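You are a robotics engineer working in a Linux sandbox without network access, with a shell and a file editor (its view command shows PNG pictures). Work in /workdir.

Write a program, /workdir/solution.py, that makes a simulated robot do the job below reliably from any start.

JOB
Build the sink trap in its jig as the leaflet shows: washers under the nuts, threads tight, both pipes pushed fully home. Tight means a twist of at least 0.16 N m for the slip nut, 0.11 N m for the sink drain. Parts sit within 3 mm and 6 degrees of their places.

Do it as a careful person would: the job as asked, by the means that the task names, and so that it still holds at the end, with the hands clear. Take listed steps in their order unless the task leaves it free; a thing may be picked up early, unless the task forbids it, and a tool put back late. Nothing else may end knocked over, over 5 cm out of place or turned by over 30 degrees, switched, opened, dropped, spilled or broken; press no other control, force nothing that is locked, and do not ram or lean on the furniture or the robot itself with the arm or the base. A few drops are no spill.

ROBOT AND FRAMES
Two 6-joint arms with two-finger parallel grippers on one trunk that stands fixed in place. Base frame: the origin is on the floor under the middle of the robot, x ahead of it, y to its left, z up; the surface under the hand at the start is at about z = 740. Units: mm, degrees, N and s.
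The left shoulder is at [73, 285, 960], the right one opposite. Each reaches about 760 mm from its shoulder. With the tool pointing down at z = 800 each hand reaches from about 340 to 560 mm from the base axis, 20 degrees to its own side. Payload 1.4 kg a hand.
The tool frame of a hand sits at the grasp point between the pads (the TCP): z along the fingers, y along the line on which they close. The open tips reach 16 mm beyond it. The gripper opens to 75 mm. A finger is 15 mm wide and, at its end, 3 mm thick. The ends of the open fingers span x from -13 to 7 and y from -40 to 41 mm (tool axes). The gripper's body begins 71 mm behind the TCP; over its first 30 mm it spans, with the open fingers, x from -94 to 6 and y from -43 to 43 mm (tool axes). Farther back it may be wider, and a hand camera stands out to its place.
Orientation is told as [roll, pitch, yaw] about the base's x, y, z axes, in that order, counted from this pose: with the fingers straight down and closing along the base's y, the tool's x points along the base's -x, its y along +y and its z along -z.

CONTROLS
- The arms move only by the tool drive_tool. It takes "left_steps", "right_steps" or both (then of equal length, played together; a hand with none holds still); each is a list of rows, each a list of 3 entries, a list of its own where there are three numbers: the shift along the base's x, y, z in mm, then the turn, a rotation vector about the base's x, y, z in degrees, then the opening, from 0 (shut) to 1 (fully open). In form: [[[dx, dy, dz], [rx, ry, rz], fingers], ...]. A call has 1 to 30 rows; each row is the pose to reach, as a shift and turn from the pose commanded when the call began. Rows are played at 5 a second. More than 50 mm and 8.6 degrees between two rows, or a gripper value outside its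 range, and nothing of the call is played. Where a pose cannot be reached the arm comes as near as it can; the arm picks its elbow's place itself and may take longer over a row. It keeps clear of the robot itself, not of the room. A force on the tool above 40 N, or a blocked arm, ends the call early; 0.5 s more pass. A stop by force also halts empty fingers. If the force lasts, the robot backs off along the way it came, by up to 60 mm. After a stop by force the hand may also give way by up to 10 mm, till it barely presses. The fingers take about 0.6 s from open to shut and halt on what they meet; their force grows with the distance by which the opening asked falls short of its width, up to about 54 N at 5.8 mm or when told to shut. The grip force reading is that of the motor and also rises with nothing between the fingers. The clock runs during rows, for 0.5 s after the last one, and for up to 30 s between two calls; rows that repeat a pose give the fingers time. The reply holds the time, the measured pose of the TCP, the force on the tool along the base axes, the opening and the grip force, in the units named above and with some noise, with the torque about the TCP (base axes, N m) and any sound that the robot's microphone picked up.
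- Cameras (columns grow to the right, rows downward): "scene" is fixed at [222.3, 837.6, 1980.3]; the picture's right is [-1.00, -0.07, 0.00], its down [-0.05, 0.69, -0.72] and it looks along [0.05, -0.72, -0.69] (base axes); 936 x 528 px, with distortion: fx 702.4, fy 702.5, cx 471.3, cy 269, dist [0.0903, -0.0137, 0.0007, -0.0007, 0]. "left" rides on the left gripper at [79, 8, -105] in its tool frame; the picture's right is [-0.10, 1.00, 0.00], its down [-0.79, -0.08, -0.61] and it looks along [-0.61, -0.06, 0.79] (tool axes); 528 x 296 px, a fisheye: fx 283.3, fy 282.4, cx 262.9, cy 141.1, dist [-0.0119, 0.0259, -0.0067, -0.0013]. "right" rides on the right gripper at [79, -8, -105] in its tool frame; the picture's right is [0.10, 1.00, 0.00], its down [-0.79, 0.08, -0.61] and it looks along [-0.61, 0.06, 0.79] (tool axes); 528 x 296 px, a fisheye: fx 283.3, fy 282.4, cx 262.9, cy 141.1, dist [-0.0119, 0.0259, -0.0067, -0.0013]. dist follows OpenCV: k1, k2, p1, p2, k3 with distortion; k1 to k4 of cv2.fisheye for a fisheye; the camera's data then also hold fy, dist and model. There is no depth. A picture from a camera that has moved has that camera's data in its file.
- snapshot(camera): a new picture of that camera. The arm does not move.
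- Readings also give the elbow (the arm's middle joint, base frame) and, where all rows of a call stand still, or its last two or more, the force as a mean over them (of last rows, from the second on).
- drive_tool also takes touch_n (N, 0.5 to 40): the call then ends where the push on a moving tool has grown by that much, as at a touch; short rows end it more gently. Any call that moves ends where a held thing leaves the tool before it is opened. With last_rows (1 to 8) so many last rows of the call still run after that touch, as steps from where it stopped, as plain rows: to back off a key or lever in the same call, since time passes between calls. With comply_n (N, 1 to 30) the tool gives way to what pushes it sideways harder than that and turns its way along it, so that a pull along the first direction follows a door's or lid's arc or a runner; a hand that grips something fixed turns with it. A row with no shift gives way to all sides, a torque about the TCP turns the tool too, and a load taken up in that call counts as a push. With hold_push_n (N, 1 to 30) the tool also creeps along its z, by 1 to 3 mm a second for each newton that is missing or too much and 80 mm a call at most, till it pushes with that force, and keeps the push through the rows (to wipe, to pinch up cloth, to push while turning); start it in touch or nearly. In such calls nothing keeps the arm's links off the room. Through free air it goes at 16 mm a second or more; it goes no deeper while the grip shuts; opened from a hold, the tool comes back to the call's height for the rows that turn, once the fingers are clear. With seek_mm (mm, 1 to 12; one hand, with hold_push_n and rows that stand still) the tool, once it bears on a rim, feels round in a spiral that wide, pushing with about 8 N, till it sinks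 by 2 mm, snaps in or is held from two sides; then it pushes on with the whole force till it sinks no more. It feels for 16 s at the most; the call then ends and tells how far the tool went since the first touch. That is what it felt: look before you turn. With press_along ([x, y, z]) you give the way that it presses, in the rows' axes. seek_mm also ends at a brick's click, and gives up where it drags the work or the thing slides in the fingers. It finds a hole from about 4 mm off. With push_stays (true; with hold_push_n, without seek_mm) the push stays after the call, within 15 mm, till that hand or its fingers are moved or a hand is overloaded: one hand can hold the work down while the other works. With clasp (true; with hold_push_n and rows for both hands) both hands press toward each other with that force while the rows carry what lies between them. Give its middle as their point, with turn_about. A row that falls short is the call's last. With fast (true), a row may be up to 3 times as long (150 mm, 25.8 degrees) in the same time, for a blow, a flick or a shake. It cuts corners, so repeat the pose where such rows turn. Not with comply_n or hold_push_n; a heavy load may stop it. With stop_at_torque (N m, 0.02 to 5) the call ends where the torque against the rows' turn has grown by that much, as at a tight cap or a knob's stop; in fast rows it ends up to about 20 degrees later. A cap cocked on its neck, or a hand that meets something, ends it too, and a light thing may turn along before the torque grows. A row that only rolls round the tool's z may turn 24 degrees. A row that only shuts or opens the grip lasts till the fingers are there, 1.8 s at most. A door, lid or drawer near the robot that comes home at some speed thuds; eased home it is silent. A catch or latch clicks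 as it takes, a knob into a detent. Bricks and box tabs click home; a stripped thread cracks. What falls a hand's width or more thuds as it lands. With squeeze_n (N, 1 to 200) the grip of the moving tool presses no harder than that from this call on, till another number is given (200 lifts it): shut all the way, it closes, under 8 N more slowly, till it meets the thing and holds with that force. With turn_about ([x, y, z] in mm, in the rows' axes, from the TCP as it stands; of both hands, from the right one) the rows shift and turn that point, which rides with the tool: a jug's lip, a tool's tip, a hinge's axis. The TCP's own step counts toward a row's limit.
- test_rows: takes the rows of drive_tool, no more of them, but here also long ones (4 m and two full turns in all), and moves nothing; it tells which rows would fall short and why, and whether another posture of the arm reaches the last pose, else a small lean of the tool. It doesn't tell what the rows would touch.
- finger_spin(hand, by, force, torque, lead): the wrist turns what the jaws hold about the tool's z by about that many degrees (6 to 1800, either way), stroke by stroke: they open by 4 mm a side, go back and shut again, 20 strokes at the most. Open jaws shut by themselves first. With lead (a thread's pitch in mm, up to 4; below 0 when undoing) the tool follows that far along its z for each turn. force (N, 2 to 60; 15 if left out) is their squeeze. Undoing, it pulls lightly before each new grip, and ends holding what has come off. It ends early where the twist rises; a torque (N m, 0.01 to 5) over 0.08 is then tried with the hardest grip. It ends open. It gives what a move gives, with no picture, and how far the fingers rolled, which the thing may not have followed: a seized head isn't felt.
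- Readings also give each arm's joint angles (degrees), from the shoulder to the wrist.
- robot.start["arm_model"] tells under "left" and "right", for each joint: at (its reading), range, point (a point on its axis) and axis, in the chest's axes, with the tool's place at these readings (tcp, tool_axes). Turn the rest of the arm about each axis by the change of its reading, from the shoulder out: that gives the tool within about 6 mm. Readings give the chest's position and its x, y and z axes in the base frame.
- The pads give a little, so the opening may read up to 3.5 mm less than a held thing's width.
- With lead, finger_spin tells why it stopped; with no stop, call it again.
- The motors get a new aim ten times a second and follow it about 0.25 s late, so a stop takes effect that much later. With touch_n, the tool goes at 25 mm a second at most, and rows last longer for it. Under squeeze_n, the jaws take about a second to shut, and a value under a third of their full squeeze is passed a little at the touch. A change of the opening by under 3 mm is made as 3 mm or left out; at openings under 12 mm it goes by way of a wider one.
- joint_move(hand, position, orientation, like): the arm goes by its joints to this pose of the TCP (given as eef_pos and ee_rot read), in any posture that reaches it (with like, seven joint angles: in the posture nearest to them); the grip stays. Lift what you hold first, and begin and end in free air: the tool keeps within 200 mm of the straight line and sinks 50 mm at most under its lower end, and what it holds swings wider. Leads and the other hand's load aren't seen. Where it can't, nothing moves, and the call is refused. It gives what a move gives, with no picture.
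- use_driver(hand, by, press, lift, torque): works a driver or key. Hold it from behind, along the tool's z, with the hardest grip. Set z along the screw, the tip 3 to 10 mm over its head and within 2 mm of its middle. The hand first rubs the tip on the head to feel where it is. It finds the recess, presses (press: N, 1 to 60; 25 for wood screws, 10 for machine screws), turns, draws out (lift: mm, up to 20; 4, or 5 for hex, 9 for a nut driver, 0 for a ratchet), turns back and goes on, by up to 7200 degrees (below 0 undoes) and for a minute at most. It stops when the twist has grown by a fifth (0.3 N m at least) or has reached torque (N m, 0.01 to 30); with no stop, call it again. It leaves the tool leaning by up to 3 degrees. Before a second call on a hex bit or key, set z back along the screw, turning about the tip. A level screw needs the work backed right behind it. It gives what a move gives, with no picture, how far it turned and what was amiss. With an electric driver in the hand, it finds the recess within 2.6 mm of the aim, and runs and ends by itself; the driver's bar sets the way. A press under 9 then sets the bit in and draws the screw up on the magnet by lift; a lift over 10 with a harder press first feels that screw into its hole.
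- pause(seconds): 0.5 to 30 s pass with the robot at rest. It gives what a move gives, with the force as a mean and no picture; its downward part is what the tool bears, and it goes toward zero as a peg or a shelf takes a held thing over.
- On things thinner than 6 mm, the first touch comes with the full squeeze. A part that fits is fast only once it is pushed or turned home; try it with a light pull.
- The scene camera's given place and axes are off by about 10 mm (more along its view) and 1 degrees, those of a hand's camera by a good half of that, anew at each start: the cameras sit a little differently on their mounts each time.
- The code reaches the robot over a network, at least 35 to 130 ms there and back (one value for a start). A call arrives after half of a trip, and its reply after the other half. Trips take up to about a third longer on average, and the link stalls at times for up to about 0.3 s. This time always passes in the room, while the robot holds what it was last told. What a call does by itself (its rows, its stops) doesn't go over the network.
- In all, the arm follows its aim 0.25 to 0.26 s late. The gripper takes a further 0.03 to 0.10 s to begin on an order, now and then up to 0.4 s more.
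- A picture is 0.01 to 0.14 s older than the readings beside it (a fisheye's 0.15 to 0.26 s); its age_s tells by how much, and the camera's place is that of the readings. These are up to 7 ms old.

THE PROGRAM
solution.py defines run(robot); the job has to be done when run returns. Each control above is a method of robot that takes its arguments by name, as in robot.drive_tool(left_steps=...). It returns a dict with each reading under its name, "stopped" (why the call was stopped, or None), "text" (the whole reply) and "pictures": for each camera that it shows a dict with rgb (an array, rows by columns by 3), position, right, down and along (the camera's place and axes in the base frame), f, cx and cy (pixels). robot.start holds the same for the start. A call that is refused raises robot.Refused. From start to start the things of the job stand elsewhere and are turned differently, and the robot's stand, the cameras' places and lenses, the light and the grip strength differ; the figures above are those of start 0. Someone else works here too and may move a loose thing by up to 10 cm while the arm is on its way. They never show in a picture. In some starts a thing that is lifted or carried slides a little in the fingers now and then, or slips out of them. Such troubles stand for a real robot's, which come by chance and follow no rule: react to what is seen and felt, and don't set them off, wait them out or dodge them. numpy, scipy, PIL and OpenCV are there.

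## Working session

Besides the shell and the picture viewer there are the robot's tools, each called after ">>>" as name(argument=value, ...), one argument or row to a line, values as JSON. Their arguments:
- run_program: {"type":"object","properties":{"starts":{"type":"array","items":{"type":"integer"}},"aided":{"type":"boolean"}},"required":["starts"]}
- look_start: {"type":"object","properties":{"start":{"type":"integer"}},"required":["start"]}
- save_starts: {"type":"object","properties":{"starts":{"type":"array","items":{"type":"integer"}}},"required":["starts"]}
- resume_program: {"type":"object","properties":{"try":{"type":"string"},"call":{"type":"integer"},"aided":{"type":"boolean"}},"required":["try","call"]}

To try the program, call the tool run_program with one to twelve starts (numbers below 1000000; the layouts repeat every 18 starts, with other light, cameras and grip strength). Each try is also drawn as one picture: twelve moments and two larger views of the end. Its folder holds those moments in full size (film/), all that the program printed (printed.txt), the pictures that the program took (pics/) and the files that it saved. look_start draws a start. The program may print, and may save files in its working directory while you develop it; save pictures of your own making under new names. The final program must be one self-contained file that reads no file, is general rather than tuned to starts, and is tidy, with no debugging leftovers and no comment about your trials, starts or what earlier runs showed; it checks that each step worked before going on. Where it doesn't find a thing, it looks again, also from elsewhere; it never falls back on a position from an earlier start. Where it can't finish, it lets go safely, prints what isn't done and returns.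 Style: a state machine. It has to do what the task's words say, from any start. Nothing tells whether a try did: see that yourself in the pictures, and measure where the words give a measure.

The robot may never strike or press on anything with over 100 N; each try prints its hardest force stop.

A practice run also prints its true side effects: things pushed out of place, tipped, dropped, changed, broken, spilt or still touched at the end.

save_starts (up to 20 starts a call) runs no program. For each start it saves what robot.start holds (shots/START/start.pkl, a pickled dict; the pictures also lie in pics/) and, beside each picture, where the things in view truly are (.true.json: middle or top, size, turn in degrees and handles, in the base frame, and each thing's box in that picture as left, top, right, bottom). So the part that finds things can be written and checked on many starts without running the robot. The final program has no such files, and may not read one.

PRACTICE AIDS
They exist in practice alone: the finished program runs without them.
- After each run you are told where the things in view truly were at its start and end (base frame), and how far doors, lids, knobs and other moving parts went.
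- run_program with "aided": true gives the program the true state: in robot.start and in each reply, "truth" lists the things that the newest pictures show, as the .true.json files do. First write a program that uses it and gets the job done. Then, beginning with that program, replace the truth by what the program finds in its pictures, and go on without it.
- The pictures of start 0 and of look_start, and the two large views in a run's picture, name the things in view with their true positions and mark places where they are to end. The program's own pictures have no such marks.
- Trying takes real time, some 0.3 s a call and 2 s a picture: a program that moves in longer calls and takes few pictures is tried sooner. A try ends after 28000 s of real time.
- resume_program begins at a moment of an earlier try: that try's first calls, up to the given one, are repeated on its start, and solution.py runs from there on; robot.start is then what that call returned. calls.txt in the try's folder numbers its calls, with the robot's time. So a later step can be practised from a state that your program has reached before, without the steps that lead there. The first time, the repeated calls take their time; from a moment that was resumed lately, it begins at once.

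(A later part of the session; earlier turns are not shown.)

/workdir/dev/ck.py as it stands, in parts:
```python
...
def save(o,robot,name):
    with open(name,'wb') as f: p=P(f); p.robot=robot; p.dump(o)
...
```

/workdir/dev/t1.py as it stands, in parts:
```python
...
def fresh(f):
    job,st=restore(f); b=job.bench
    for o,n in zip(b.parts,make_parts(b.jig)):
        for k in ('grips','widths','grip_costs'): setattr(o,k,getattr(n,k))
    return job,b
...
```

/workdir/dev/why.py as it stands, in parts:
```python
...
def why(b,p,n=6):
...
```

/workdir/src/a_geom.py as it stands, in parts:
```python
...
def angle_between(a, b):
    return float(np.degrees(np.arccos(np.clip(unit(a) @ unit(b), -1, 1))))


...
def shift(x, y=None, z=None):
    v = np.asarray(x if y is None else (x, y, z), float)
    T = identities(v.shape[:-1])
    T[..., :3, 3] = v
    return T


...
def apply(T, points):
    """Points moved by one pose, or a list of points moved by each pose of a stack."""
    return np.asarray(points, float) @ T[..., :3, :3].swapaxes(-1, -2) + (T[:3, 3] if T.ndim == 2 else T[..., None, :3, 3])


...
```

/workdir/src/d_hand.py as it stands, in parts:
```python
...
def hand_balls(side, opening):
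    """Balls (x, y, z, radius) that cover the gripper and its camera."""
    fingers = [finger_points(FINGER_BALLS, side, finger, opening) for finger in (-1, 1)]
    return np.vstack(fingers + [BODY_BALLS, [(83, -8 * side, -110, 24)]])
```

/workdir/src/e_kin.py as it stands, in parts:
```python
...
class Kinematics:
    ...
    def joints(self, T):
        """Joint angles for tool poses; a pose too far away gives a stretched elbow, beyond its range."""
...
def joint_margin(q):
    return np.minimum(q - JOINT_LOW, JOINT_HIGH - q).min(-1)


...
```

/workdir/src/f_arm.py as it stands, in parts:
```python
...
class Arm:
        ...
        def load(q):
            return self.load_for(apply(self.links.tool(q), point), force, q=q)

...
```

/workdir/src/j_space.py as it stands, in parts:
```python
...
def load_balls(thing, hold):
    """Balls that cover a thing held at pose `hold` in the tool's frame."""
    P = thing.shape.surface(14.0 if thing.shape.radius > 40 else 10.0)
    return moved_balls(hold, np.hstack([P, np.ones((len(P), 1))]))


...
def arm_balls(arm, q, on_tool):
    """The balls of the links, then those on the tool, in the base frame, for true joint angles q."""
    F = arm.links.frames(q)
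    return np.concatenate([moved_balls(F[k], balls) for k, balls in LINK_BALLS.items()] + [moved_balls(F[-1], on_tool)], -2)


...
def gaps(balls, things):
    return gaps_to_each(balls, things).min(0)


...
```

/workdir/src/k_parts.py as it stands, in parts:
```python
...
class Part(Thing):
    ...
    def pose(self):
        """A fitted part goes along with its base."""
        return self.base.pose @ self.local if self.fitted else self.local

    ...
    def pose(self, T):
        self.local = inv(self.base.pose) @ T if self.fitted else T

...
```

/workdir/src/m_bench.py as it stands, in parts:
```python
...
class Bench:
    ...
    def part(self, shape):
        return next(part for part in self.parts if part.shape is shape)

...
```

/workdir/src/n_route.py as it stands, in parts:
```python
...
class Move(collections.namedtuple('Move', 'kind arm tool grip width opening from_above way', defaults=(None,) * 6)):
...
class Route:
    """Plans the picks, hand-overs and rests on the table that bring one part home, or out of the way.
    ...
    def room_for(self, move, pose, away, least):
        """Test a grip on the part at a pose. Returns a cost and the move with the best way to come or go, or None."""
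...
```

```bash
cd /workdir; ls runs/067_start65 | grep -v "^ck_"; ls runs/067_start65/film runs/067_start65/pics | head -30; grep "STOCK" runs/067_start65/log.txt | head -1 | cut -c1-420; cat dev/gz.py | head -30
```

```text
calls.txt
film
film.png
g
lag.txt
log.txt
pics
printed.txt
solution.py
runs/067_start65/film:
00_0s.png
01_40s.png
02_100s.png
03_151s.png
04_223s.png
05_341s.png
06_555s.png
07_761s.png
08_940s.png
09_1101s.png
10_1361s.png
11_1523s.png

runs/067_start65/pics:
000_left.json
000_left.png
000_right.json
000_right.png
000_scene.json
000_scene.png
005_left.json
005_left.png
007_left.json
007_left.png
010_left.json
010_left.png
012_left.json
012_left.png
015_left.json
212 STOCK board:402,-402,747/0 bend:542,65,760/86 washe:371,-325,766/0 washe:367,-395,766/0 nut:728,52,750/0 nut:363,0,750/0 tailp:495,-153,766/89 arm:495,-626,755/90 flang:435,236,748/0 gaske:363,-465,766/0 drain:572,365,759/0 strai:445,-447,770/0
"""zoom on the joint: gz.py RUN n...; overlays the saved poses"""
from ck import *
d=glob.glob(f'/workdir/runs/{sys.argv[1]}*')[0]; ims=[]
SHP={'jig':JIG,'trap bend':BEND,'slip washer':WASHER,'slip nut':NUT,'tailpiece':TAILPIECE,'wall arm':WALL_ARM,'wall flange':FLANGE,'gasket':GASKET,'sink drain':DRAIN,'strainer':STRAINER}
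W,H,K=[int(v) for v in os.environ.get('Z','150,110,3').split(',')]
for n in sys.argv[2:]:
    pic,poses=pickle.load(open(f'{d}/g/{n}.pkl','rb')); placed=[(SHP[k],T) for k,T in poses if k in SHP]
    items=[(Outline(pic,*one,[o for o in placed if o is not one],spacing=5),one[1]) for one in placed] if not os.environ.get('RAW') else []
    uv=pic.project(apply(placed[-1][1],[0,0,float(os.environ.get('AT',0))]))
    im=draw(pic,items,K,box=(uv,W,H))[...,::-1].copy(); cv2.putText(im,n,(5,22),0,.7,(0,255,255),2); ims.append(im)
cv2.imwrite('/workdir/dev/v.png',grid(ims,min(len(ims),2 if len(ims) in (2,4) else 3)))
```

```bash
cd /workdir; python - <<'E'
from PIL import Image
a=Image.open('runs/067_start65/film/00_0s.png'); b=Image.open('runs/067_start65/film/07_761s.png'); print(a.size,b.size)
c=Image.open('runs/067_start65/g/337.jpg'); print(c.size)
im=Image.new('RGB',(a.size[0],a.size[1]+400)); im.paste(a,(0,0)); im.paste(c.resize((713,400)),(0,a.size[1])); im.save('dev/v.png')
E
```

```text
(640, 400) (640, 400)
(900, 690)
```

View /workdir/dev/v.png

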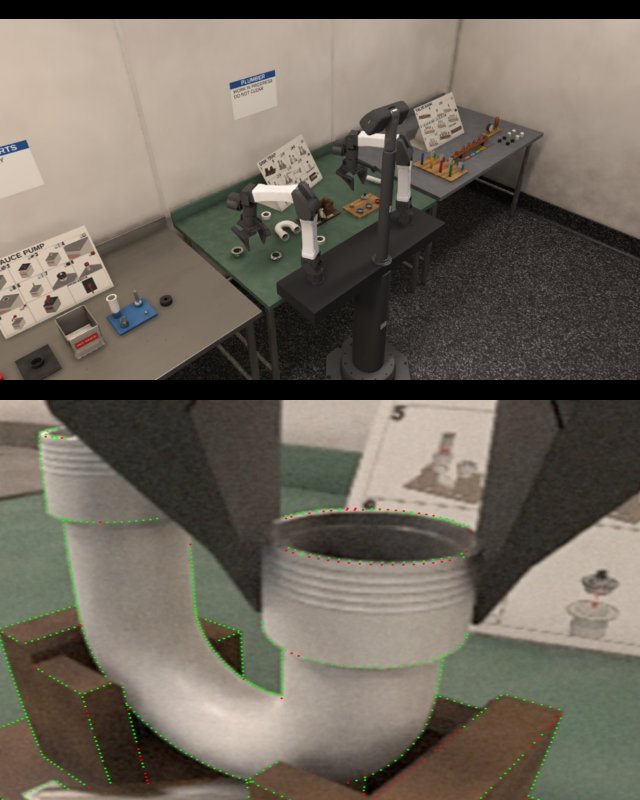

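```bash
cd /workdir; python - <<'E'
from PIL import Image
import glob,json
fs=sorted(glob.glob('runs/067_start65/pics/*_right.png'))
print([f.split('/')[-1][:3] for f in fs][:50])
sel=[f for f in fs if 40<int(f.split('/')[-1][:3])<75][::3][:4]
im=Image.new('RGB',(528*2,296*2))
for i,f in enumerate(sel): im.paste(Image.open(f),(528*(i%2),296*(i//2)))
im.save('dev/v.png'); print(sel)
E
ls shots | head -30; python - <<'E'
import json,glob
for s in (11,29,47,65):
    for f in glob.glob(f'/workdir/shots/{s}/**/*scene*.true.json',recursive=True):
        d=json.load(open(f)); 
        for t in (d if isinstance(d,list) else d['things']):
            if 'tail' in t['name'] or 'jig' in t['name']: print(s,{k:v for k,v in t.items() if k!='box'})
E
```

```text
['000', '021', '024', '026', '029', '031', '034', '036', '039', '041', '074', '078', '081', '086', '090', '092', '095', '135', '137', '141', '144', '146', '149', '152', '154', '172', '174', '176', '179', '181', '183', '185', '187', '189', '234', '236', '239', '242', '244', '246', '248', '250', '350', '352', '354', '357', '362', '367', '371', '374']
['runs/067_start65/pics/041_right.png']
0
1
10
1000
1001
1002
1003
1004
1005
11
12
13
14
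15
16
17
18
19
2
20
21
22
23
28
29
3
4
5
500006
500007
11 {'name': 'tailpiece gasket', 'centre': [368.0, -443.0, 767.0], 'size': [32.0, 32.0, 10.0], 'yaw': -91.0, 'tilt': 0, 'foot_top_z': [762.0, 772.0]}
11 {'name': 'chrome tailpiece', 'centre': [482.0, -127.0, 768.0], 'size': [32.0, 32.0, 85.0], 'yaw': -39.0, 'tilt': 90, 'foot_top_z': [752.0, 784.0]}
29 {'name': 'tailpiece gasket', 'centre': [368.0, -443.0, 767.0], 'size': [32.0, 32.0, 10.0], 'yaw': -91.0, 'tilt': 0, 'foot_top_z': [762.0, 772.0]}
29 {'name': 'chrome tailpiece', 'centre': [482.0, -127.0, 768.0], 'size': [32.0, 32.0, 85.0], 'yaw': -39.0, 'tilt': 90, 'foot_top_z': [752.0, 784.0]}
```

View /workdir/dev/v.png

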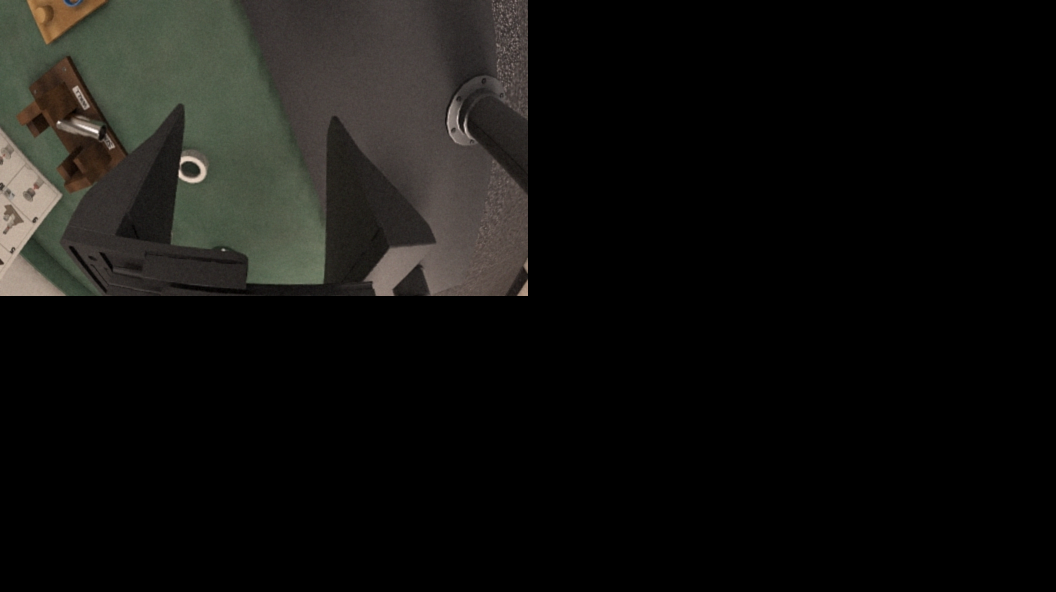

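```bash
cd /workdir; cat src/k_parts.py; cat dev/why.py; grep -n "JIG" src/g_models.py | head; 
```

```text
# ---------------------------------------------------------------- the parts, how they can be held and where they go

CORNER, TIP, HEEL, PAD = (4.0, 0, 12.5), (1.5, 0, 10.5), (-2.5, 0, 11.0), (-1.0, 0, 6.0)  # points of the finger pads, in the tool's frame
FINGERTIP = (1.5, 0, 15.0)
SINK_MOUTH, WALL_MOUTH = np.array([-40.0, 0, 130.0]), np.array([40.0, 0, 110.0])  # in the bend's frame
SOCKET_DEPTH = 28.0
FLANGE_PLAY = 1.6  # by which the flange's hole is wider in radius than the pipe
ROLL = 4.5  # degrees by which the bend can roll in the jig, either way
CRADLED, DROPPED_IN, SCREWED_ON, PUSHED_IN, SLID_ON = range(5)


class Part(Thing):
    """A part of the trap. It is gripped across its round stretches: (frame with z along the axis, width, pad point, cost)."""

    def __init__(self, name, shape, colour, weight, tilts, stretches, is_round=True, squeeze=200.0, passable=True):
        self.weight, self.squeeze, self.passable = weight, squeeze, passable
        self.fitted = self.fast = self.done = False
        self.last_seen, self.seal, self.twists = None, None, []
        super().__init__(name, shape, colour, tilts, is_round)
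        self.leeway = 1.6 if passable else 0.8
        self.spins = rot_z(np.arange(0.0, 360.0, 10.0 if is_round else 360.0))
        leans = np.arange(-180.0, 180.0, 7.5 if is_round else 15.0)
        turns = outward(*[a.ravel() for a in np.meshgrid([0.0] if is_round else np.arange(0.0, 360.0, 15.0), leans)])
        grips = np.vstack([frame @ turns @ shift(-np.array(pad)) for frame, width, pad, cost in stretches])
        widths, costs = np.repeat([(width, cost) for frame, width, pad, cost in stretches], len(turns), 0).T
        free = np.zeros(len(grips), bool)
        for width, side in itertools.product(set(widths), (-1, 1)):
            balls = moved_balls(grips[widths == width], hand_balls(side, width + 4))
            free[widths == width] = ((shape.distance(balls[..., :3]) - balls[..., 3]).min(1) > 0.8) & (free[widths == width] | (side < 0))
        self.grips, self.widths, self.grip_costs = grips[free], widths[free], costs[free]

    def goes(self, how, base, place, way=(0, 0, -1), entry=10.0, mouth=(0, 0, 0), sight=12.0, turned=IDENTITY,
             play=(0.2, 0.2, 0.8, 0.4, 0.4, 0.5), pivot=0.0):
        """It belongs at `place` in the frame of `base`, and goes in for `entry` mm along `way`, in its own frame.

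        mouth is its point that is steered, and the camera has to see `sight` mm beyond that. The hand that fits it must
        also be able to hold it `turned`.
        Once fitted it may still shift, and turn about a pivot at this height, by about `play`.
        """
        self.base, self.place, self.way, self.entry, self.run = base, place, np.array(way, float), entry, entry + 14.0
        self.how, self.mouth, self.turned, self.play, self.pivot = how, np.array(mouth, float), turned, np.array(play), pivot * UP
        self.in_sight = self.mouth + sight * self.way
        return self

    @property
    def pose(self):
        """A fitted part goes along with its base."""
        return self.base.pose @ self.local if self.fitted else self.local

    @pose.setter
    def pose(self, T):
        self.local = inv(self.base.pose) @ T if self.fitted else T

    def mark(self, fitted, pose):
        self.fitted = fitted
        self.pose = pose

    def lose(self, point):
        self.mark(False, None)
        self.done = False
        self.last_seen = np.array([point[0], point[1], TABLE_Z + 20])

    def make_fast(self):
        """It has been pushed or screwed home, so all but its spin is known."""
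        self.local, self.fast, self.play = spun(self.place, self.local), True, self.play * [0.3, 0.3, 0.3, 0.3, 0.3, 1]

    def deviation(self):
        """The nudge, about its pivot, by which it differs from its place."""
        return as_nudge(shift(-self.pivot) @ inv(likeness(self, self.place, self.local)) @ self.local @ shift(self.pivot))

    def rein_in(self):
        """What sits in the jig or is fast cannot stray far, so draw its supposed pose back toward its place."""
        if self.fast or (self.done and self.how == CRADLED):
            limits = np.array([0.4, 0.4, 0.6, 0.7, 0.7, 180] if self.fast else [0.8, 0.8, 0.8, 2.0, ROLL + 0.7, 1.0])
            self.local = likeness(self, self.place, self.local) @ about(self.pivot, nudge(np.clip(self.deviation(), -limits, limits)))

    def misfit(self):
        """How far it is from its place: along its way in, across that, and in degrees."""
        miss, turns = np.split(self.deviation(), 2)
        return miss @ self.way, norm(np.cross(miss, self.way)), norm(turns)

    def sits_right(self):
        """Whether a part that has only been set down is in its place. Chrome shows its height better than its tilt."""
        along, across, angle = self.misfit()
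        if self.colour == CHROME:
            return abs(along) < 3.0 and across < 5.5 and (along > -1.5 or angle < 5.5)
        return abs(along) < 2.7 and across < 2.7 and angle < (7.0 if self.how == CRADLED else 5.5)

    def could_be_there(self):
        """Whether a part that has been put into the trap can have come to rest as it is supposed to."""
        along, across, angle = self.misfit()
        if self.how in (CRADLED, SLID_ON):
            return across < 3.5 or self.how == CRADLED
        return along < 3.5 and (across < 8 and angle < 35 if self.how == DROPPED_IN else across < 3.5 and angle < 12)

    def goal(self):
        """Its pose in the finished trap."""
        return (self.base.goal() if isinstance(self.base, Part) and not self.base.fitted else self.base.pose) @ self.place


def likeness(part, pose, like):
    """A part's pose; a round part's is spun to be like another."""
    return spun(pose, like) if part.is_round else pose


def make_parts(jig):
    """The parts in the leaflet's order."""
    def at(z, x=0.0):
        return shift(x, 0, z)

    bend = Part('trap bend', BEND, WHITE, 0.8, (87, -87), is_round=False,
                stretches=[(at(117, -40), 43, PAD, 0), (at(97, 40), 43, PAD, 0), (at(80, -40), 35, PAD, 0), (at(66, 40), 35, PAD, 5)])
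    bend.goes(CRADLED, jig, at(11.7), entry=60, mouth=(0, 0, 75), sight=60, play=(0.5, 0.5, 0.3, 1.0, 1.8, 0.6), pivot=57.5)
    washers = [Part('slip washer', WASHER, BLUE, 0.0, (0,), [(at(7.5), 38, CORNER, 0)], squeeze=5.0, passable=False)
               .goes(DROPPED_IN, bend, shift(mouth - 3 * UP), entry=3) for mouth in (SINK_MOUTH, WALL_MOUTH)]
    nuts = [Part('slip nut', NUT, WHITE, 0.1, (0, 180, 90), [(at(11), 51, TIP, 0)])
            .goes(SCREWED_ON, bend, shift(mouth - 11 * UP), entry=17, turned=rot_z(-50)) for mouth in (SINK_MOUTH, WALL_MOUTH)]
    tailpiece = Part('tailpiece', TAILPIECE, CHROME, 0.6, (90, 79, 0), [(at(z), 32, PAD, 0) for z in (12, 30, 55, 72)] + [(at(35), 32, TIP, 40)])
    tailpiece.goes(PUSHED_IN, bend, shift(SINK_MOUTH - SOCKET_DEPTH * UP), entry=SOCKET_DEPTH + 9, turned=at(40) @ rot_y(-10),
                   play=(0.2, 0.2, 0.5, 0.7, 0.7, 0.5), pivot=20)
    arm = Part('wall arm', WALL_ARM, WHITE, 0.5, (-90, 90), is_round=False,
               stretches=[(at(47), 32, TIP, 0)] + [(at(75, x) @ rot_y(90), 32, PAD, 0.1 * x) for x in (45, 85, 125)])
    arm.goes(PUSHED_IN, bend, shift(WALL_MOUTH - SOCKET_DEPTH * UP), entry=SOCKET_DEPTH + 9, turned=at(40) @ rot_y(10),
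             play=(0.2, 0.2, 0.5, 0.7, 0.7, 1.5), pivot=20)
    flange = Part('wall flange', FLANGE, CHROME, 0.3, (0, 180), [(at(6.3), 58, CORNER, 10), (at(3.5), 58, PAD, 0)])
    flange.goes(SLID_ON, arm, at(75, 128) @ rot_y(-90), way=(0, 0, 1), entry=43, mouth=(0, 0, 16), play=(0.4, 0.4, 1.2, 1.5, 1.5, 0.5))
    by_wall = [(shift(0, side * r, z), 2 * (16 - r), pad, 6 * (pad is TIP)) for side in (-1, 1) for r, z, pad in ((11.8, 11.3, TIP), (12.5, 9.3, CORNER))]
    gasket = Part('gasket', GASKET, RED, 0.0, (0, 180), by_wall, squeeze=5.0, passable=False)
    gasket.goes(DROPPED_IN, tailpiece, at(85 - 7.3), entry=7.3)
    drain = Part('sink drain', DRAIN, CHROME, 0.6, (0, 180, 76),
                 [(at(38), 58, PAD, 0), (at(38), 58, CORNER, 15), (at(38), 58, HEEL, 40), (at(14), 40, PAD, 20)])
    drain.goes(SCREWED_ON, tailpiece, at(74), entry=13.5, turned=rot_z(-50))
    strainer = Part('strainer', STRAINER, CHROME, 0.2, (0, 35, 69), [(at(27), 12.6, TIP, 0)], passable=False)
    strainer.goes(DROPPED_IN, drain, at(39 - 12), entry=12)
    nuts[0].seal, nuts[1].seal, drain.seal = *washers, gasket
    return [bend, *washers, *nuts, tailpiece, arm, flange, gasket, drain, strainer]
from plan0 import *
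def why(b,p,n=6):
    things=b.things(p)+[TRUNK]; out=[]
    for arm in b.arms:
        tools=p.pose@p.spins@p.grips[:,None]; Q=arm.links.joints(tools); m=joint_margin(Q)
        ok=np.argwhere(m>0); print(arm.name,'reachable',len(ok),'best margin %.1f'%np.nanmax(m))
        for g,s in ok:
            T=tools[g,s]; each=gaps_to_each(arm_balls(arm,Q[g,s],hand_balls(arm.side,min(p.widths[g]+8,75))),things)
            ml,mb=(joint_margin(arm.links.joints(U)) for U in (shift(30*UP)@T,drawn_back(T)))
            out.append((min(each.min(),m[g,s]),arm.name,'tilt %d z%d'%(angle_between(T[:3,2],-UP),apply(p.grips[g],PAD)[2]),Q[g,s].round(0),'margins %.1f %.1f %.1f'%(m[g,s],ml,mb),'gap %.1f'%each.min(),(['table']+[t.name for t in things])[each.argmin()]))
    for o in sorted(out,key=lambda o:-o[0])[:n]: print('  ',*o[1:])
if __name__=='__main__':
  for s,k in ((9,9),(15,3),(22,5),(15,8)):
    b=load(str(s)).bench; print(s,b.parts[k].name,b.parts[k].middle,'jig',b.jig.pose[:3,3],heading(b.jig.pose[:3,0])); why(b,b.parts[k])
47:JIG = jig_shape()
68:JIG_LABELS = [np.array(rectangle(s * 17, s * 64, -56, -35, 10)[:4], float) for s in (-1, 1)]
```

```bash
cd /workdir; cat src/g_models.py | head -50; cat src/d_hand.py; sed -n 1,89p src/m_bench.py
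```

```text
# ---------------------------------------------------------------- the jig and the parts
# Each part's frame has z up as it is assembled, and its origin at its lowest point.

TABLE, NEUTRAL, WOOD, BROWN, BLUE, RED, UNKNOWN = range(7)
WHITE, CHROME = 7, 8  # two kinds of NEUTRAL


def rectangle(x0, x1, y0, y1, z):
    return [(x0, y0, z), (x1, y0, z), (x1, y1, z), (x0, y1, z), (x0, y0, z)]


def jig_shape():
    """The jig, with x from SINK to WALL and its labels toward -y."""
    plate, wall, cheek = 10.1, 85.8, 76.5
    solids, lines = [Box((-110, -60, 0), (110, 60, plate))], [rectangle(-110, 110, -60, 60, z) for z in (0, plate)]
    for s in (-1, 1):
        solids += [Box((s * 58.1, -32, plate), (s * 78.2, 32, wall - 1.7)), Box((s * 61, -32, plate), (s * 78.2, 32, wall))]
        lines += [rectangle(s * 19.8, s * 60.6, -53, -38.1, plate), rectangle(s * 61, s * 78.2, -32, 32, wall),
                  [(s * 78.2, -32, plate), (s * 78.2, 32, plate)]]
        for u in (-1, 1):
            solids.append(Box((s * 31.15, u * 17.9, plate), (s * 78.2, u * 32, cheek - 1.7)))
            lines += [[(s * 78.2, u * 32, wall), (s * 78.2, u * 32, plate), (s * 31.15, u * 32, plate),
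                       (s * 31.15, u * 32, cheek), (s * 58.1, u * 32, cheek)],
                      [(s * 31.15, u * 32, plate), (s * 31.15, u * 17.9, plate), (s * 31.15, u * 17.9, cheek - 2.9)],
                      [(s * 31.15, u * 32, cheek), (s * 31.15, u * 20.8, cheek)]]
    return Shape(solids + [Lines(*lines)], (0, 0, 30), 130, 1.5)


def turned_shape(profile, rings, hue=None):
    profile = np.array(profile, float)
    (radius, top), bottom = profile.max(0), profile[:, 1].min()
    return Shape([Turned(profile, profile[rings])], (0, 0, (top + bottom) / 2), np.hypot(radius, (top - bottom) / 2) + 1, 0.6, hue)


def bend_leg(length):
    profile = [(14, 0), (17.5, 0), (17.5, length - 30), (21.5, length - 28), (21.5, length), (20, length),
               (20, length - 3), (16.2, length - 3.1), (16.2, length - 26), (14, length - 26)]
    return Turned(profile, profile[3:6])


def pipe(length):
    return Turned([(14, 0), (16, 0), (16, length), (14, length)], [(16, length), (14, length)])


JIG = jig_shape()
BEND = Shape([(Elbow(40, 17.5, 180), shift(0, 0, 57.5) @ rot_x(-90)), (bend_leg(72.5), shift(-40, 0, 57.5)),
              (bend_leg(52.5), shift(40, 0, 57.5))], (0, 0, 70), 90)
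WALL_ARM = Shape([(pipe(45), shift(0, 0, 45) @ rot_x(180)), (Elbow(30, 16, 90), shift(30, 0, 45) @ rot_x(90) @ rot_z(90)),


# ---------------------------------------------------------------- the gripper
# Finger points are (x, u, z) in the tool's frame, with u counted outward from the pad.

FULL_OPENING = 75.0
FINGER_TIP = [(-17.6, 0.5, 1.9), (-4.4, 0.1, 14.5), (7.4, 0.5, 16.0), (6.5, 3.0, 14.5), (6.65, 7.65, -12.5)]
FINGER_EDGES = {-1: [(-46.6, 1.9, -35.6)] + FINGER_TIP + [(6.4, 23.7, -50.1), (3.8, 25.7, -63.0)],
                1: [(-55.2, 1.8, -46.2)] + FINGER_TIP + [(7.1, 24.7, -55.1), (6.8, 25.0, -62.0)]}
SLIDER_EDGES = ([(7.25, -8.0, -64.9), (7.25, -33.0, -64.9)], [(3.3, -35.3, -65.1), (1.5, -35.3, -71.7)])
FINGER_BALLS = np.array([  # x, u, z, radius
    (5.3, 1.6, 14.3, 1.7), (1.0, 1.6, 14.0, 1.7), (-3.2, 1.6, 13.3, 1.7),
    (4.8, 2.1, 9.5, 2.2), (-1.5, 2.1, 9.0, 2.2), (-7.5, 2.1, 8.0, 2.2),
    (4.3, 2.7, 3.0, 2.7), (-5.0, 2.7, 2.5, 2.7), (-14.0, 2.7, 1.5, 2.7),
    (3.6, 3.5, -5.0, 3.5), (-8.0, 3.5, -5.0, 3.5), (-19.0, 3.5, -5.5, 3.5),
    (2.5, 4.6, -15.0, 4.7), (-11.0, 4.6, -15.0, 4.7), (-25.0, 4.6, -15.0, 4.7),
    (0.5, 7.0, -27.0, 7.5), (-16.0, 7.0, -27.0, 7.5), (-32.0, 7.0, -27.0, 7.5),
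    (-2.0, 10.5, -41.0, 10.5), (-21.0, 10.5, -41.0, 10.5), (-40.0, 10.5, -41.0, 10.5),
    (-3.0, 14.0, -57.0, 14.0), (-29.0, 14.0, -57.0, 14.0), (-55.0, 14.0, -57.0, 14.0), (-78.0, 13.0, -68.0, 15.0)])
BODY_BALLS = np.array([(x, y, -78.0, 17.0) for x in (-82, -56, -30, -4) for y in (-32, -11, 11, 32)]
                      + [(-44, 0, -105, 36), (-44, 0, -135, 36), (15, 0, -118, 15), (42, 0, -118, 14), (62, 0, -116, 14)])


def finger_points(points, side, finger, opening):
    P = np.array(points, float)
    P[..., 1] = side * finger * (P[..., 1] + opening / 2)
    return P


def nominal_seat(side):
    """The hand camera's pose in the tool's frame, as designed."""
    return shift(79, -8 * side, -105) @ rot_z(90 - 5.6 * side) @ rot_x(-37.75)


def finger_shape(side, opening):
    lines = [finger_points(FINGER_EDGES[finger], side, finger, opening) for finger in (-1, 1)]
    lines += [finger_points(edge, side, -1, opening) for edge in SLIDER_EDGES]
    return Shape([Lines(*map(list, lines))], (0, 0, -20), 1.0)


def hand_blocks(side, opening):
    """Corners of convex blocks that cover what the hand's own camera sees of it."""
    blocks = [[(x, y, z) for x in (-94, 9) for y in (-47, 47) for z in (-71, -100)],
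              finger_points([(x, u, z) for x in (-15, 7.5) for u in (-35.5, 25) for z in (-64.8, -80)], side, -1, opening),
              finger_points([(x, u, z) for x in (-94, -70) for u in (-35.5, 25) for z in (-64.8, -80)], side, 1, opening)]
    for finger, edge in FINGER_EDGES.items():
        blocks.append(finger_points(FINGER_TIP, side, finger, opening))
        upper = edge[:2] + edge[5:] + [(-70, 2, -63), (-70, 25, -63), (7, 25, -72), (7, 3, -63)]
        blocks.append(finger_points(upper, side, finger, opening))
    return [np.array(block, float) for block in blocks]


@functools.lru_cache(maxsize=200)
def hand_balls(side, opening):
    """Balls (x, y, z, radius) that cover the gripper and its camera."""
    fingers = [finger_points(FINGER_BALLS, side, finger, opening) for finger in (-1, 1)]
    return np.vstack(fingers + [BODY_BALLS, [(83, -8 * side, -110, 24)]])


# ---------------------------------------------------------------- the bench: what stands where, and getting about

BALL_POINTS = np.vstack([np.eye(3), -np.eye(3)])
PARKED = HOME + [-30.0, 0, 0, 0, 0, 0]
CLUTTER = Thing('whatever may lie on the table', Shape([Box((-2000, -2000, -700), (2000, 2000, 65))], (0, 0, 0), 3000), pose=shift(0, 0, TABLE_Z))


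class Bench:
    def __init__(self, robot):
        self.arms = []
        self.arms += [Arm(robot, 'left', self.arms), Arm(robot, 'right', self.arms)]
        self.chance = np.random.default_rng(0)
        self.jig = Thing('jig', JIG, BROWN, is_round=False)
        self.leaflet = Thing('leaflet', LEAFLET)
        self.board = Thing('peg board', BOARD, WOOD, is_round=False)
        self.pegs = Thing('pegs', PEGS)
        self.parts = make_parts(self.jig)
        self.bare_spots = np.zeros((0, 3))
        self.sightings, self.pictures, self.shunned = [], [], []

    def things(self, *without):
        """All that stands on the table at a known place."""
        without += tuple(arm.held for arm in self.arms)
        return [thing for thing in [self.jig, self.leaflet, self.board, self.pegs] + self.parts
                if thing.pose is not None and thing not in without]

    def part(self, shape):
        return next(part for part in self.parts if part.shape is shape)

    def holder(self, part):
        return next((arm for arm in self.arms if arm.held is part), None)

    def loose_parts(self):
        return [part for part in self.parts if part in self.things() and not part.fitted]

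    def due(self):
        """The first part of the leaflet that is not done."""
        return next((part for part in self.parts if not part.done), None)

    def is_on_site(self, part):
        """Whether a loose part lies where the trap is to stand, or right beside that."""
        site = apply(self.jig.pose, plane_grid(np.arange(-78, 79, 6.0), np.arange(-32, 53, 6.0), 25).reshape(-1, 3))
        return part.distance(site).min() < 30

    def neighbours(self, part):
        """The other loose parts near a part or near the jig, the nearest first."""
        apart = {other: min(norm(other.middle - part.middle) - part.shape.radius, norm(other.middle - self.jig.middle) - 80)
                 for other in self.loose_parts() if other is not part}
        return sorted((other for other in apart if apart[other] < other.shape.radius + 70), key=apart.get)

    def obstacles(self, arm, *without, as_parked=False):
        """What an arm has to keep clear of; as_parked takes the other arm to be out of the way if its hand is empty."""
        other = arm.other
        if as_parked and other.held is None:
            return self.things(*without) + [TRUNK] + self.parked_arm(other)
        return self.things(*without) + [TRUNK] + ball_things(arm_balls(other, other.joints(), tool_balls(other)))

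    @functools.lru_cache(maxsize=None)
    def parked_arm(self, arm):
        return ball_things(arm_balls(arm, PARKED, hand_balls(arm.side, FULL_OPENING)))

    @functools.lru_cache(maxsize=None)
    def meeting_places(self, arm, count=30000):
        """Poses of the tool, between the two arms, in which it could hold out a part, with their costs."""
        tools = shift(self.chance.uniform([280, -200, 860], [540, 200, 1100], (count, 3)))
        tools[:, :3, :3] = Rotation.from_quat(self.chance.normal(size=(count, 4))).as_matrix()
        costs = posture_cost(arm.links.joints(tools), 10)
        usable = np.flatnonzero(costs < 28)[:2500]
        return tools[usable], costs[usable] + 10 * (self.peril(tools[usable, :3, 3]) - 1)

    def free_spots(self, part, aside, count=8):
        """Places on the bare table, spread out and near the robot, where a part could be put down."""
        spots, others = self.bare_spots, self.things(part)
        room = np.min([other.distance(spots + 8 * UP) - (70 if other is self.jig else 35) for other in others + [TRUNK]], 0)
        ranges = np.array([np.linalg.norm((spots - arm.links.base)[:, :2], axis=1) for arm in self.arms])
        costs = np.where(room > part.shape.radius, np.abs(ranges - 420).min(0) + (0.2 if aside else 1) * ranges.max(0), np.inf)
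        chosen = []
        while len(chosen) < count and np.isfinite(costs).any():
            chosen.append(spots[np.argmin(costs)])
            costs[np.linalg.norm(spots - chosen[-1], axis=1) < 75] = np.inf
        return chosen

    def peril(self, points):
        """How bad it would be to drop something at these points: the higher, and the nearer the table's edge, the worse."""
        x, y, height = np.moveaxis(apply(inv(self.jig.pose), points), -1, 0)
        return np.abs(height) / 150 * (1 + np.maximum(220 - np.minimum(TABLE_END - np.abs(x), TABLE_FRONT + y), 0) / 60)
```

```bash
cd /workdir/dev; cat t1.py | head -20; cat > t65.py <<'E'
from t1 import *
from why import why
job,b=fresh('/workdir/runs/067_start65/ck_212_plan.pkl')
p=b.part(TAILPIECE); L=inv(b.jig.pose)@p.pose
print('ends in jig frame',apply(L,[(0,0,0),(0,0,85)]).round(0))
why(b,p,12)
E
python t65.py
```

```text
from ck import *
np.set_printoptions(suppress=True,precision=0,linewidth=200)
NOTES.clear()
def fresh(f):
    job,st=restore(f); b=job.bench
    for o,n in zip(b.parts,make_parts(b.jig)):
        for k in ('grips','widths','grip_costs'): setattr(o,k,getattr(n,k))
    return job,b
if __name__=='__main__':
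  job,b=fresh('/workdir/runs/066_start46/ck_1099_plan.pkl'); print(' | '.join(map(desc,find_route(b,job.part))))
  for f in sorted(glob.glob('/workdir/runs/066_start4[578]/ck_*_handle.pkl')+glob.glob('/workdir/runs/066_start54/ck_*_handle.pkl')):
    job,st=restore(f)
    if job.move.kind=='pass':
        old=job.move.tool[:3,3]; job,b=fresh(f); t=time.time(); r=find_route(b,job.part,job.aside)
        print(f[-24:-11],job.part.name,old,'%.1f'%b.peril(old),'->',r and r[0].tool[:3,3],r and '%.1f'%b.peril(r[0].tool[:3,3]),r and ' | '.join(map(desc,r)),'%.0fs'%(time.time()-t),flush=True)
ends in jig frame [[ 33.   9.  26.]
 [-22. -56.  26.]]
left reachable 1074 best margin 63.0
right reachable 1508 best margin 65.7
   right tilt 32 z39 [  28.   38.  121.   -8.  104. -108.] margins 10.2 10.2 11.8 gap 0.2 jig
   right tilt 37 z39 [  31.   40.  121.  -13.  112. -106.] margins 12.2 12.2 14.9 gap -0.3 jig
   right tilt 39 z72 [ 39.  45. 113.   2. 125. -99.] margins 18.6 18.6 23.3 gap -0.3 jig
   right tilt 46 z72 [ 41.  49. 111.   0. 133. -98.] margins 20.2 20.2 26.5 gap -0.4 jig
   right tilt 32 z72 [  37.   42.  113.    5.  117. -101.] margins 16.7 16.7 20.2 gap -0.6 jig
   right tilt 28 z38 [  25.   36.  120.   -3.   95. -110.] margins 7.7 7.7 8.3 gap -0.7 jig
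   right tilt 45 z72 [ 42.  51. 103.  16. 134. -98.] margins 20.2 20.2 26.5 gap -0.8 jig
   right tilt 26 z72 [  34.   39.  113.    8.  109. -103.] margins 14.6 14.6 16.9 gap -0.9 jig
   right tilt 35 z38 [  20.   34.  127.  -15.   82. -113.] margins 5.4 5.4 4.4 gap -0.9 jig
   right tilt 43 z72 [ 39.  44. 121. -14. 124. -99.] margins 18.9 18.9 23.3 gap -1.0 jig
   right tilt 43 z55 [  36.   44.  121.  -16.  122. -102.] margins 16.2 16.2 20.3 gap -1.0 jig
   right tilt 37 z38 [  23.   35.  128.  -21.   91. -109.] margins 8.5 8.5 8.6 gap -1.1 jig
```

```bash
cd /workdir/dev; cat > t65.py <<'E'
from t1 import *
job,b=fresh('/workdir/runs/067_start65/ck_212_plan.pkl')
p=b.part(TAILPIECE)
R_=Route(b,p,True,slack=4.5); print('rests',len(R_.rests))
things=R_.things; rows=[]
for arm in b.arms:
    tools=p.pose@p.spins@p.grips[:,None]; Q=arm.links.joints(tools); m=joint_margin(Q)
    for g,s in np.argwhere(m>2):
        T=tools[g,s]; w=p.widths[g]
        gp=gaps(arm_balls(arm,Q[g,s],hand_balls(arm.side,w+8)),things)
        if gp<-3.8: continue
        carried=arm.links.joints(shift(np.outer([0,.3,.6,1],30*UP))@T)
        c=gaps(arm_balls(arm,carried,hand_balls(arm.side,w+3)),things).min()
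        rl=gaps(arm_balls(arm,carried[[0,-1]],load_balls(p,inv(T)@p.pose)),things)
        mv=Move('pick',arm,T,inv(p.pose)@T,w)
        r=R_.room_for(mv,p.pose,30*UP,-3.8)
        rows.append((gp,arm.name,g,s,'z%d tilt %d'%(apply(p.grips[g],PAD)[2],angle_between(T[:3,2],-UP)),'m %.0f gap %.1f carried %.1f load %.1f %.1f'%(m[g,s],gp,c,*rl),r and '%.0f'%r[0]))
print(len(rows),sum(r[-1] is not None for r in rows))
for r in sorted(rows,key=lambda r:-r[0])[:10]: print(*r[1:])
E
python t65.py; grep -n "def load_balls" -A16 ../src/*.py
```

```text
rests 65
85 0
right 211 25 z39 tilt 32 m 10 gap 0.2 carried 1.5 load -0.9 0.7 None
right 210 25 z39 tilt 37 m 12 gap -0.3 carried 1.8 load -0.9 0.7 None
right 163 26 z72 tilt 39 m 19 gap -0.3 carried 1.5 load -0.9 0.7 None
right 162 26 z72 tilt 46 m 20 gap -0.4 carried 1.2 load -0.9 0.7 None
right 164 26 z72 tilt 32 m 17 gap -0.6 carried 1.3 load -0.9 0.7 None
right 212 25 z38 tilt 28 m 8 gap -0.7 carried 0.9 load -0.9 0.7 None
right 162 27 z72 tilt 45 m 20 gap -0.8 carried 1.1 load -0.9 0.7 None
right 165 26 z72 tilt 26 m 15 gap -0.9 carried 1.1 load -0.9 0.7 None
right 213 24 z38 tilt 35 m 5 gap -0.9 carried -0.8 load -0.9 0.7 None
right 163 25 z72 tilt 43 m 19 gap -1.0 carried -0.0 load -0.9 0.7 None
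../src/j_space.py:20:def load_balls(thing, hold):
../src/j_space.py-21-    """Balls that cover a thing held at pose `hold` in the tool's frame."""
../src/j_space.py-22-    P = thing.shape.surface(14.0 if thing.shape.radius > 40 else 10.0)
../src/j_space.py-23-    return moved_balls(hold, np.hstack([P, np.ones((len(P), 1))]))
../src/j_space.py-24-
../src/j_space.py-25-
../src/j_space.py-26-def tool_balls(arm, opening=None):
../src/j_space.py-27-    """Balls, in the tool's frame, that cover the hand and what it holds now."""
../src/j_space.py-28-    balls = hand_balls(arm.side, arm.opening if opening is None else opening)
../src/j_space.py-29-    return balls if arm.held is None else np.vstack([balls, load_balls(arm.held, arm.hold)])
../src/j_space.py-30-
../src/j_space.py-31-
../src/j_space.py-32-def arm_balls(arm, q, on_tool):
../src/j_space.py-33-    """The balls of the links, then those on the tool, in the base frame, for true joint angles q."""
../src/j_space.py-34-    F = arm.links.frames(q)
../src/j_space.py-35-    return np.concatenate([moved_balls(F[k], balls) for k, balls in LINK_BALLS.items()] + [moved_balls(F[-1], on_tool)], -2)
../src/j_space.py-36-
```

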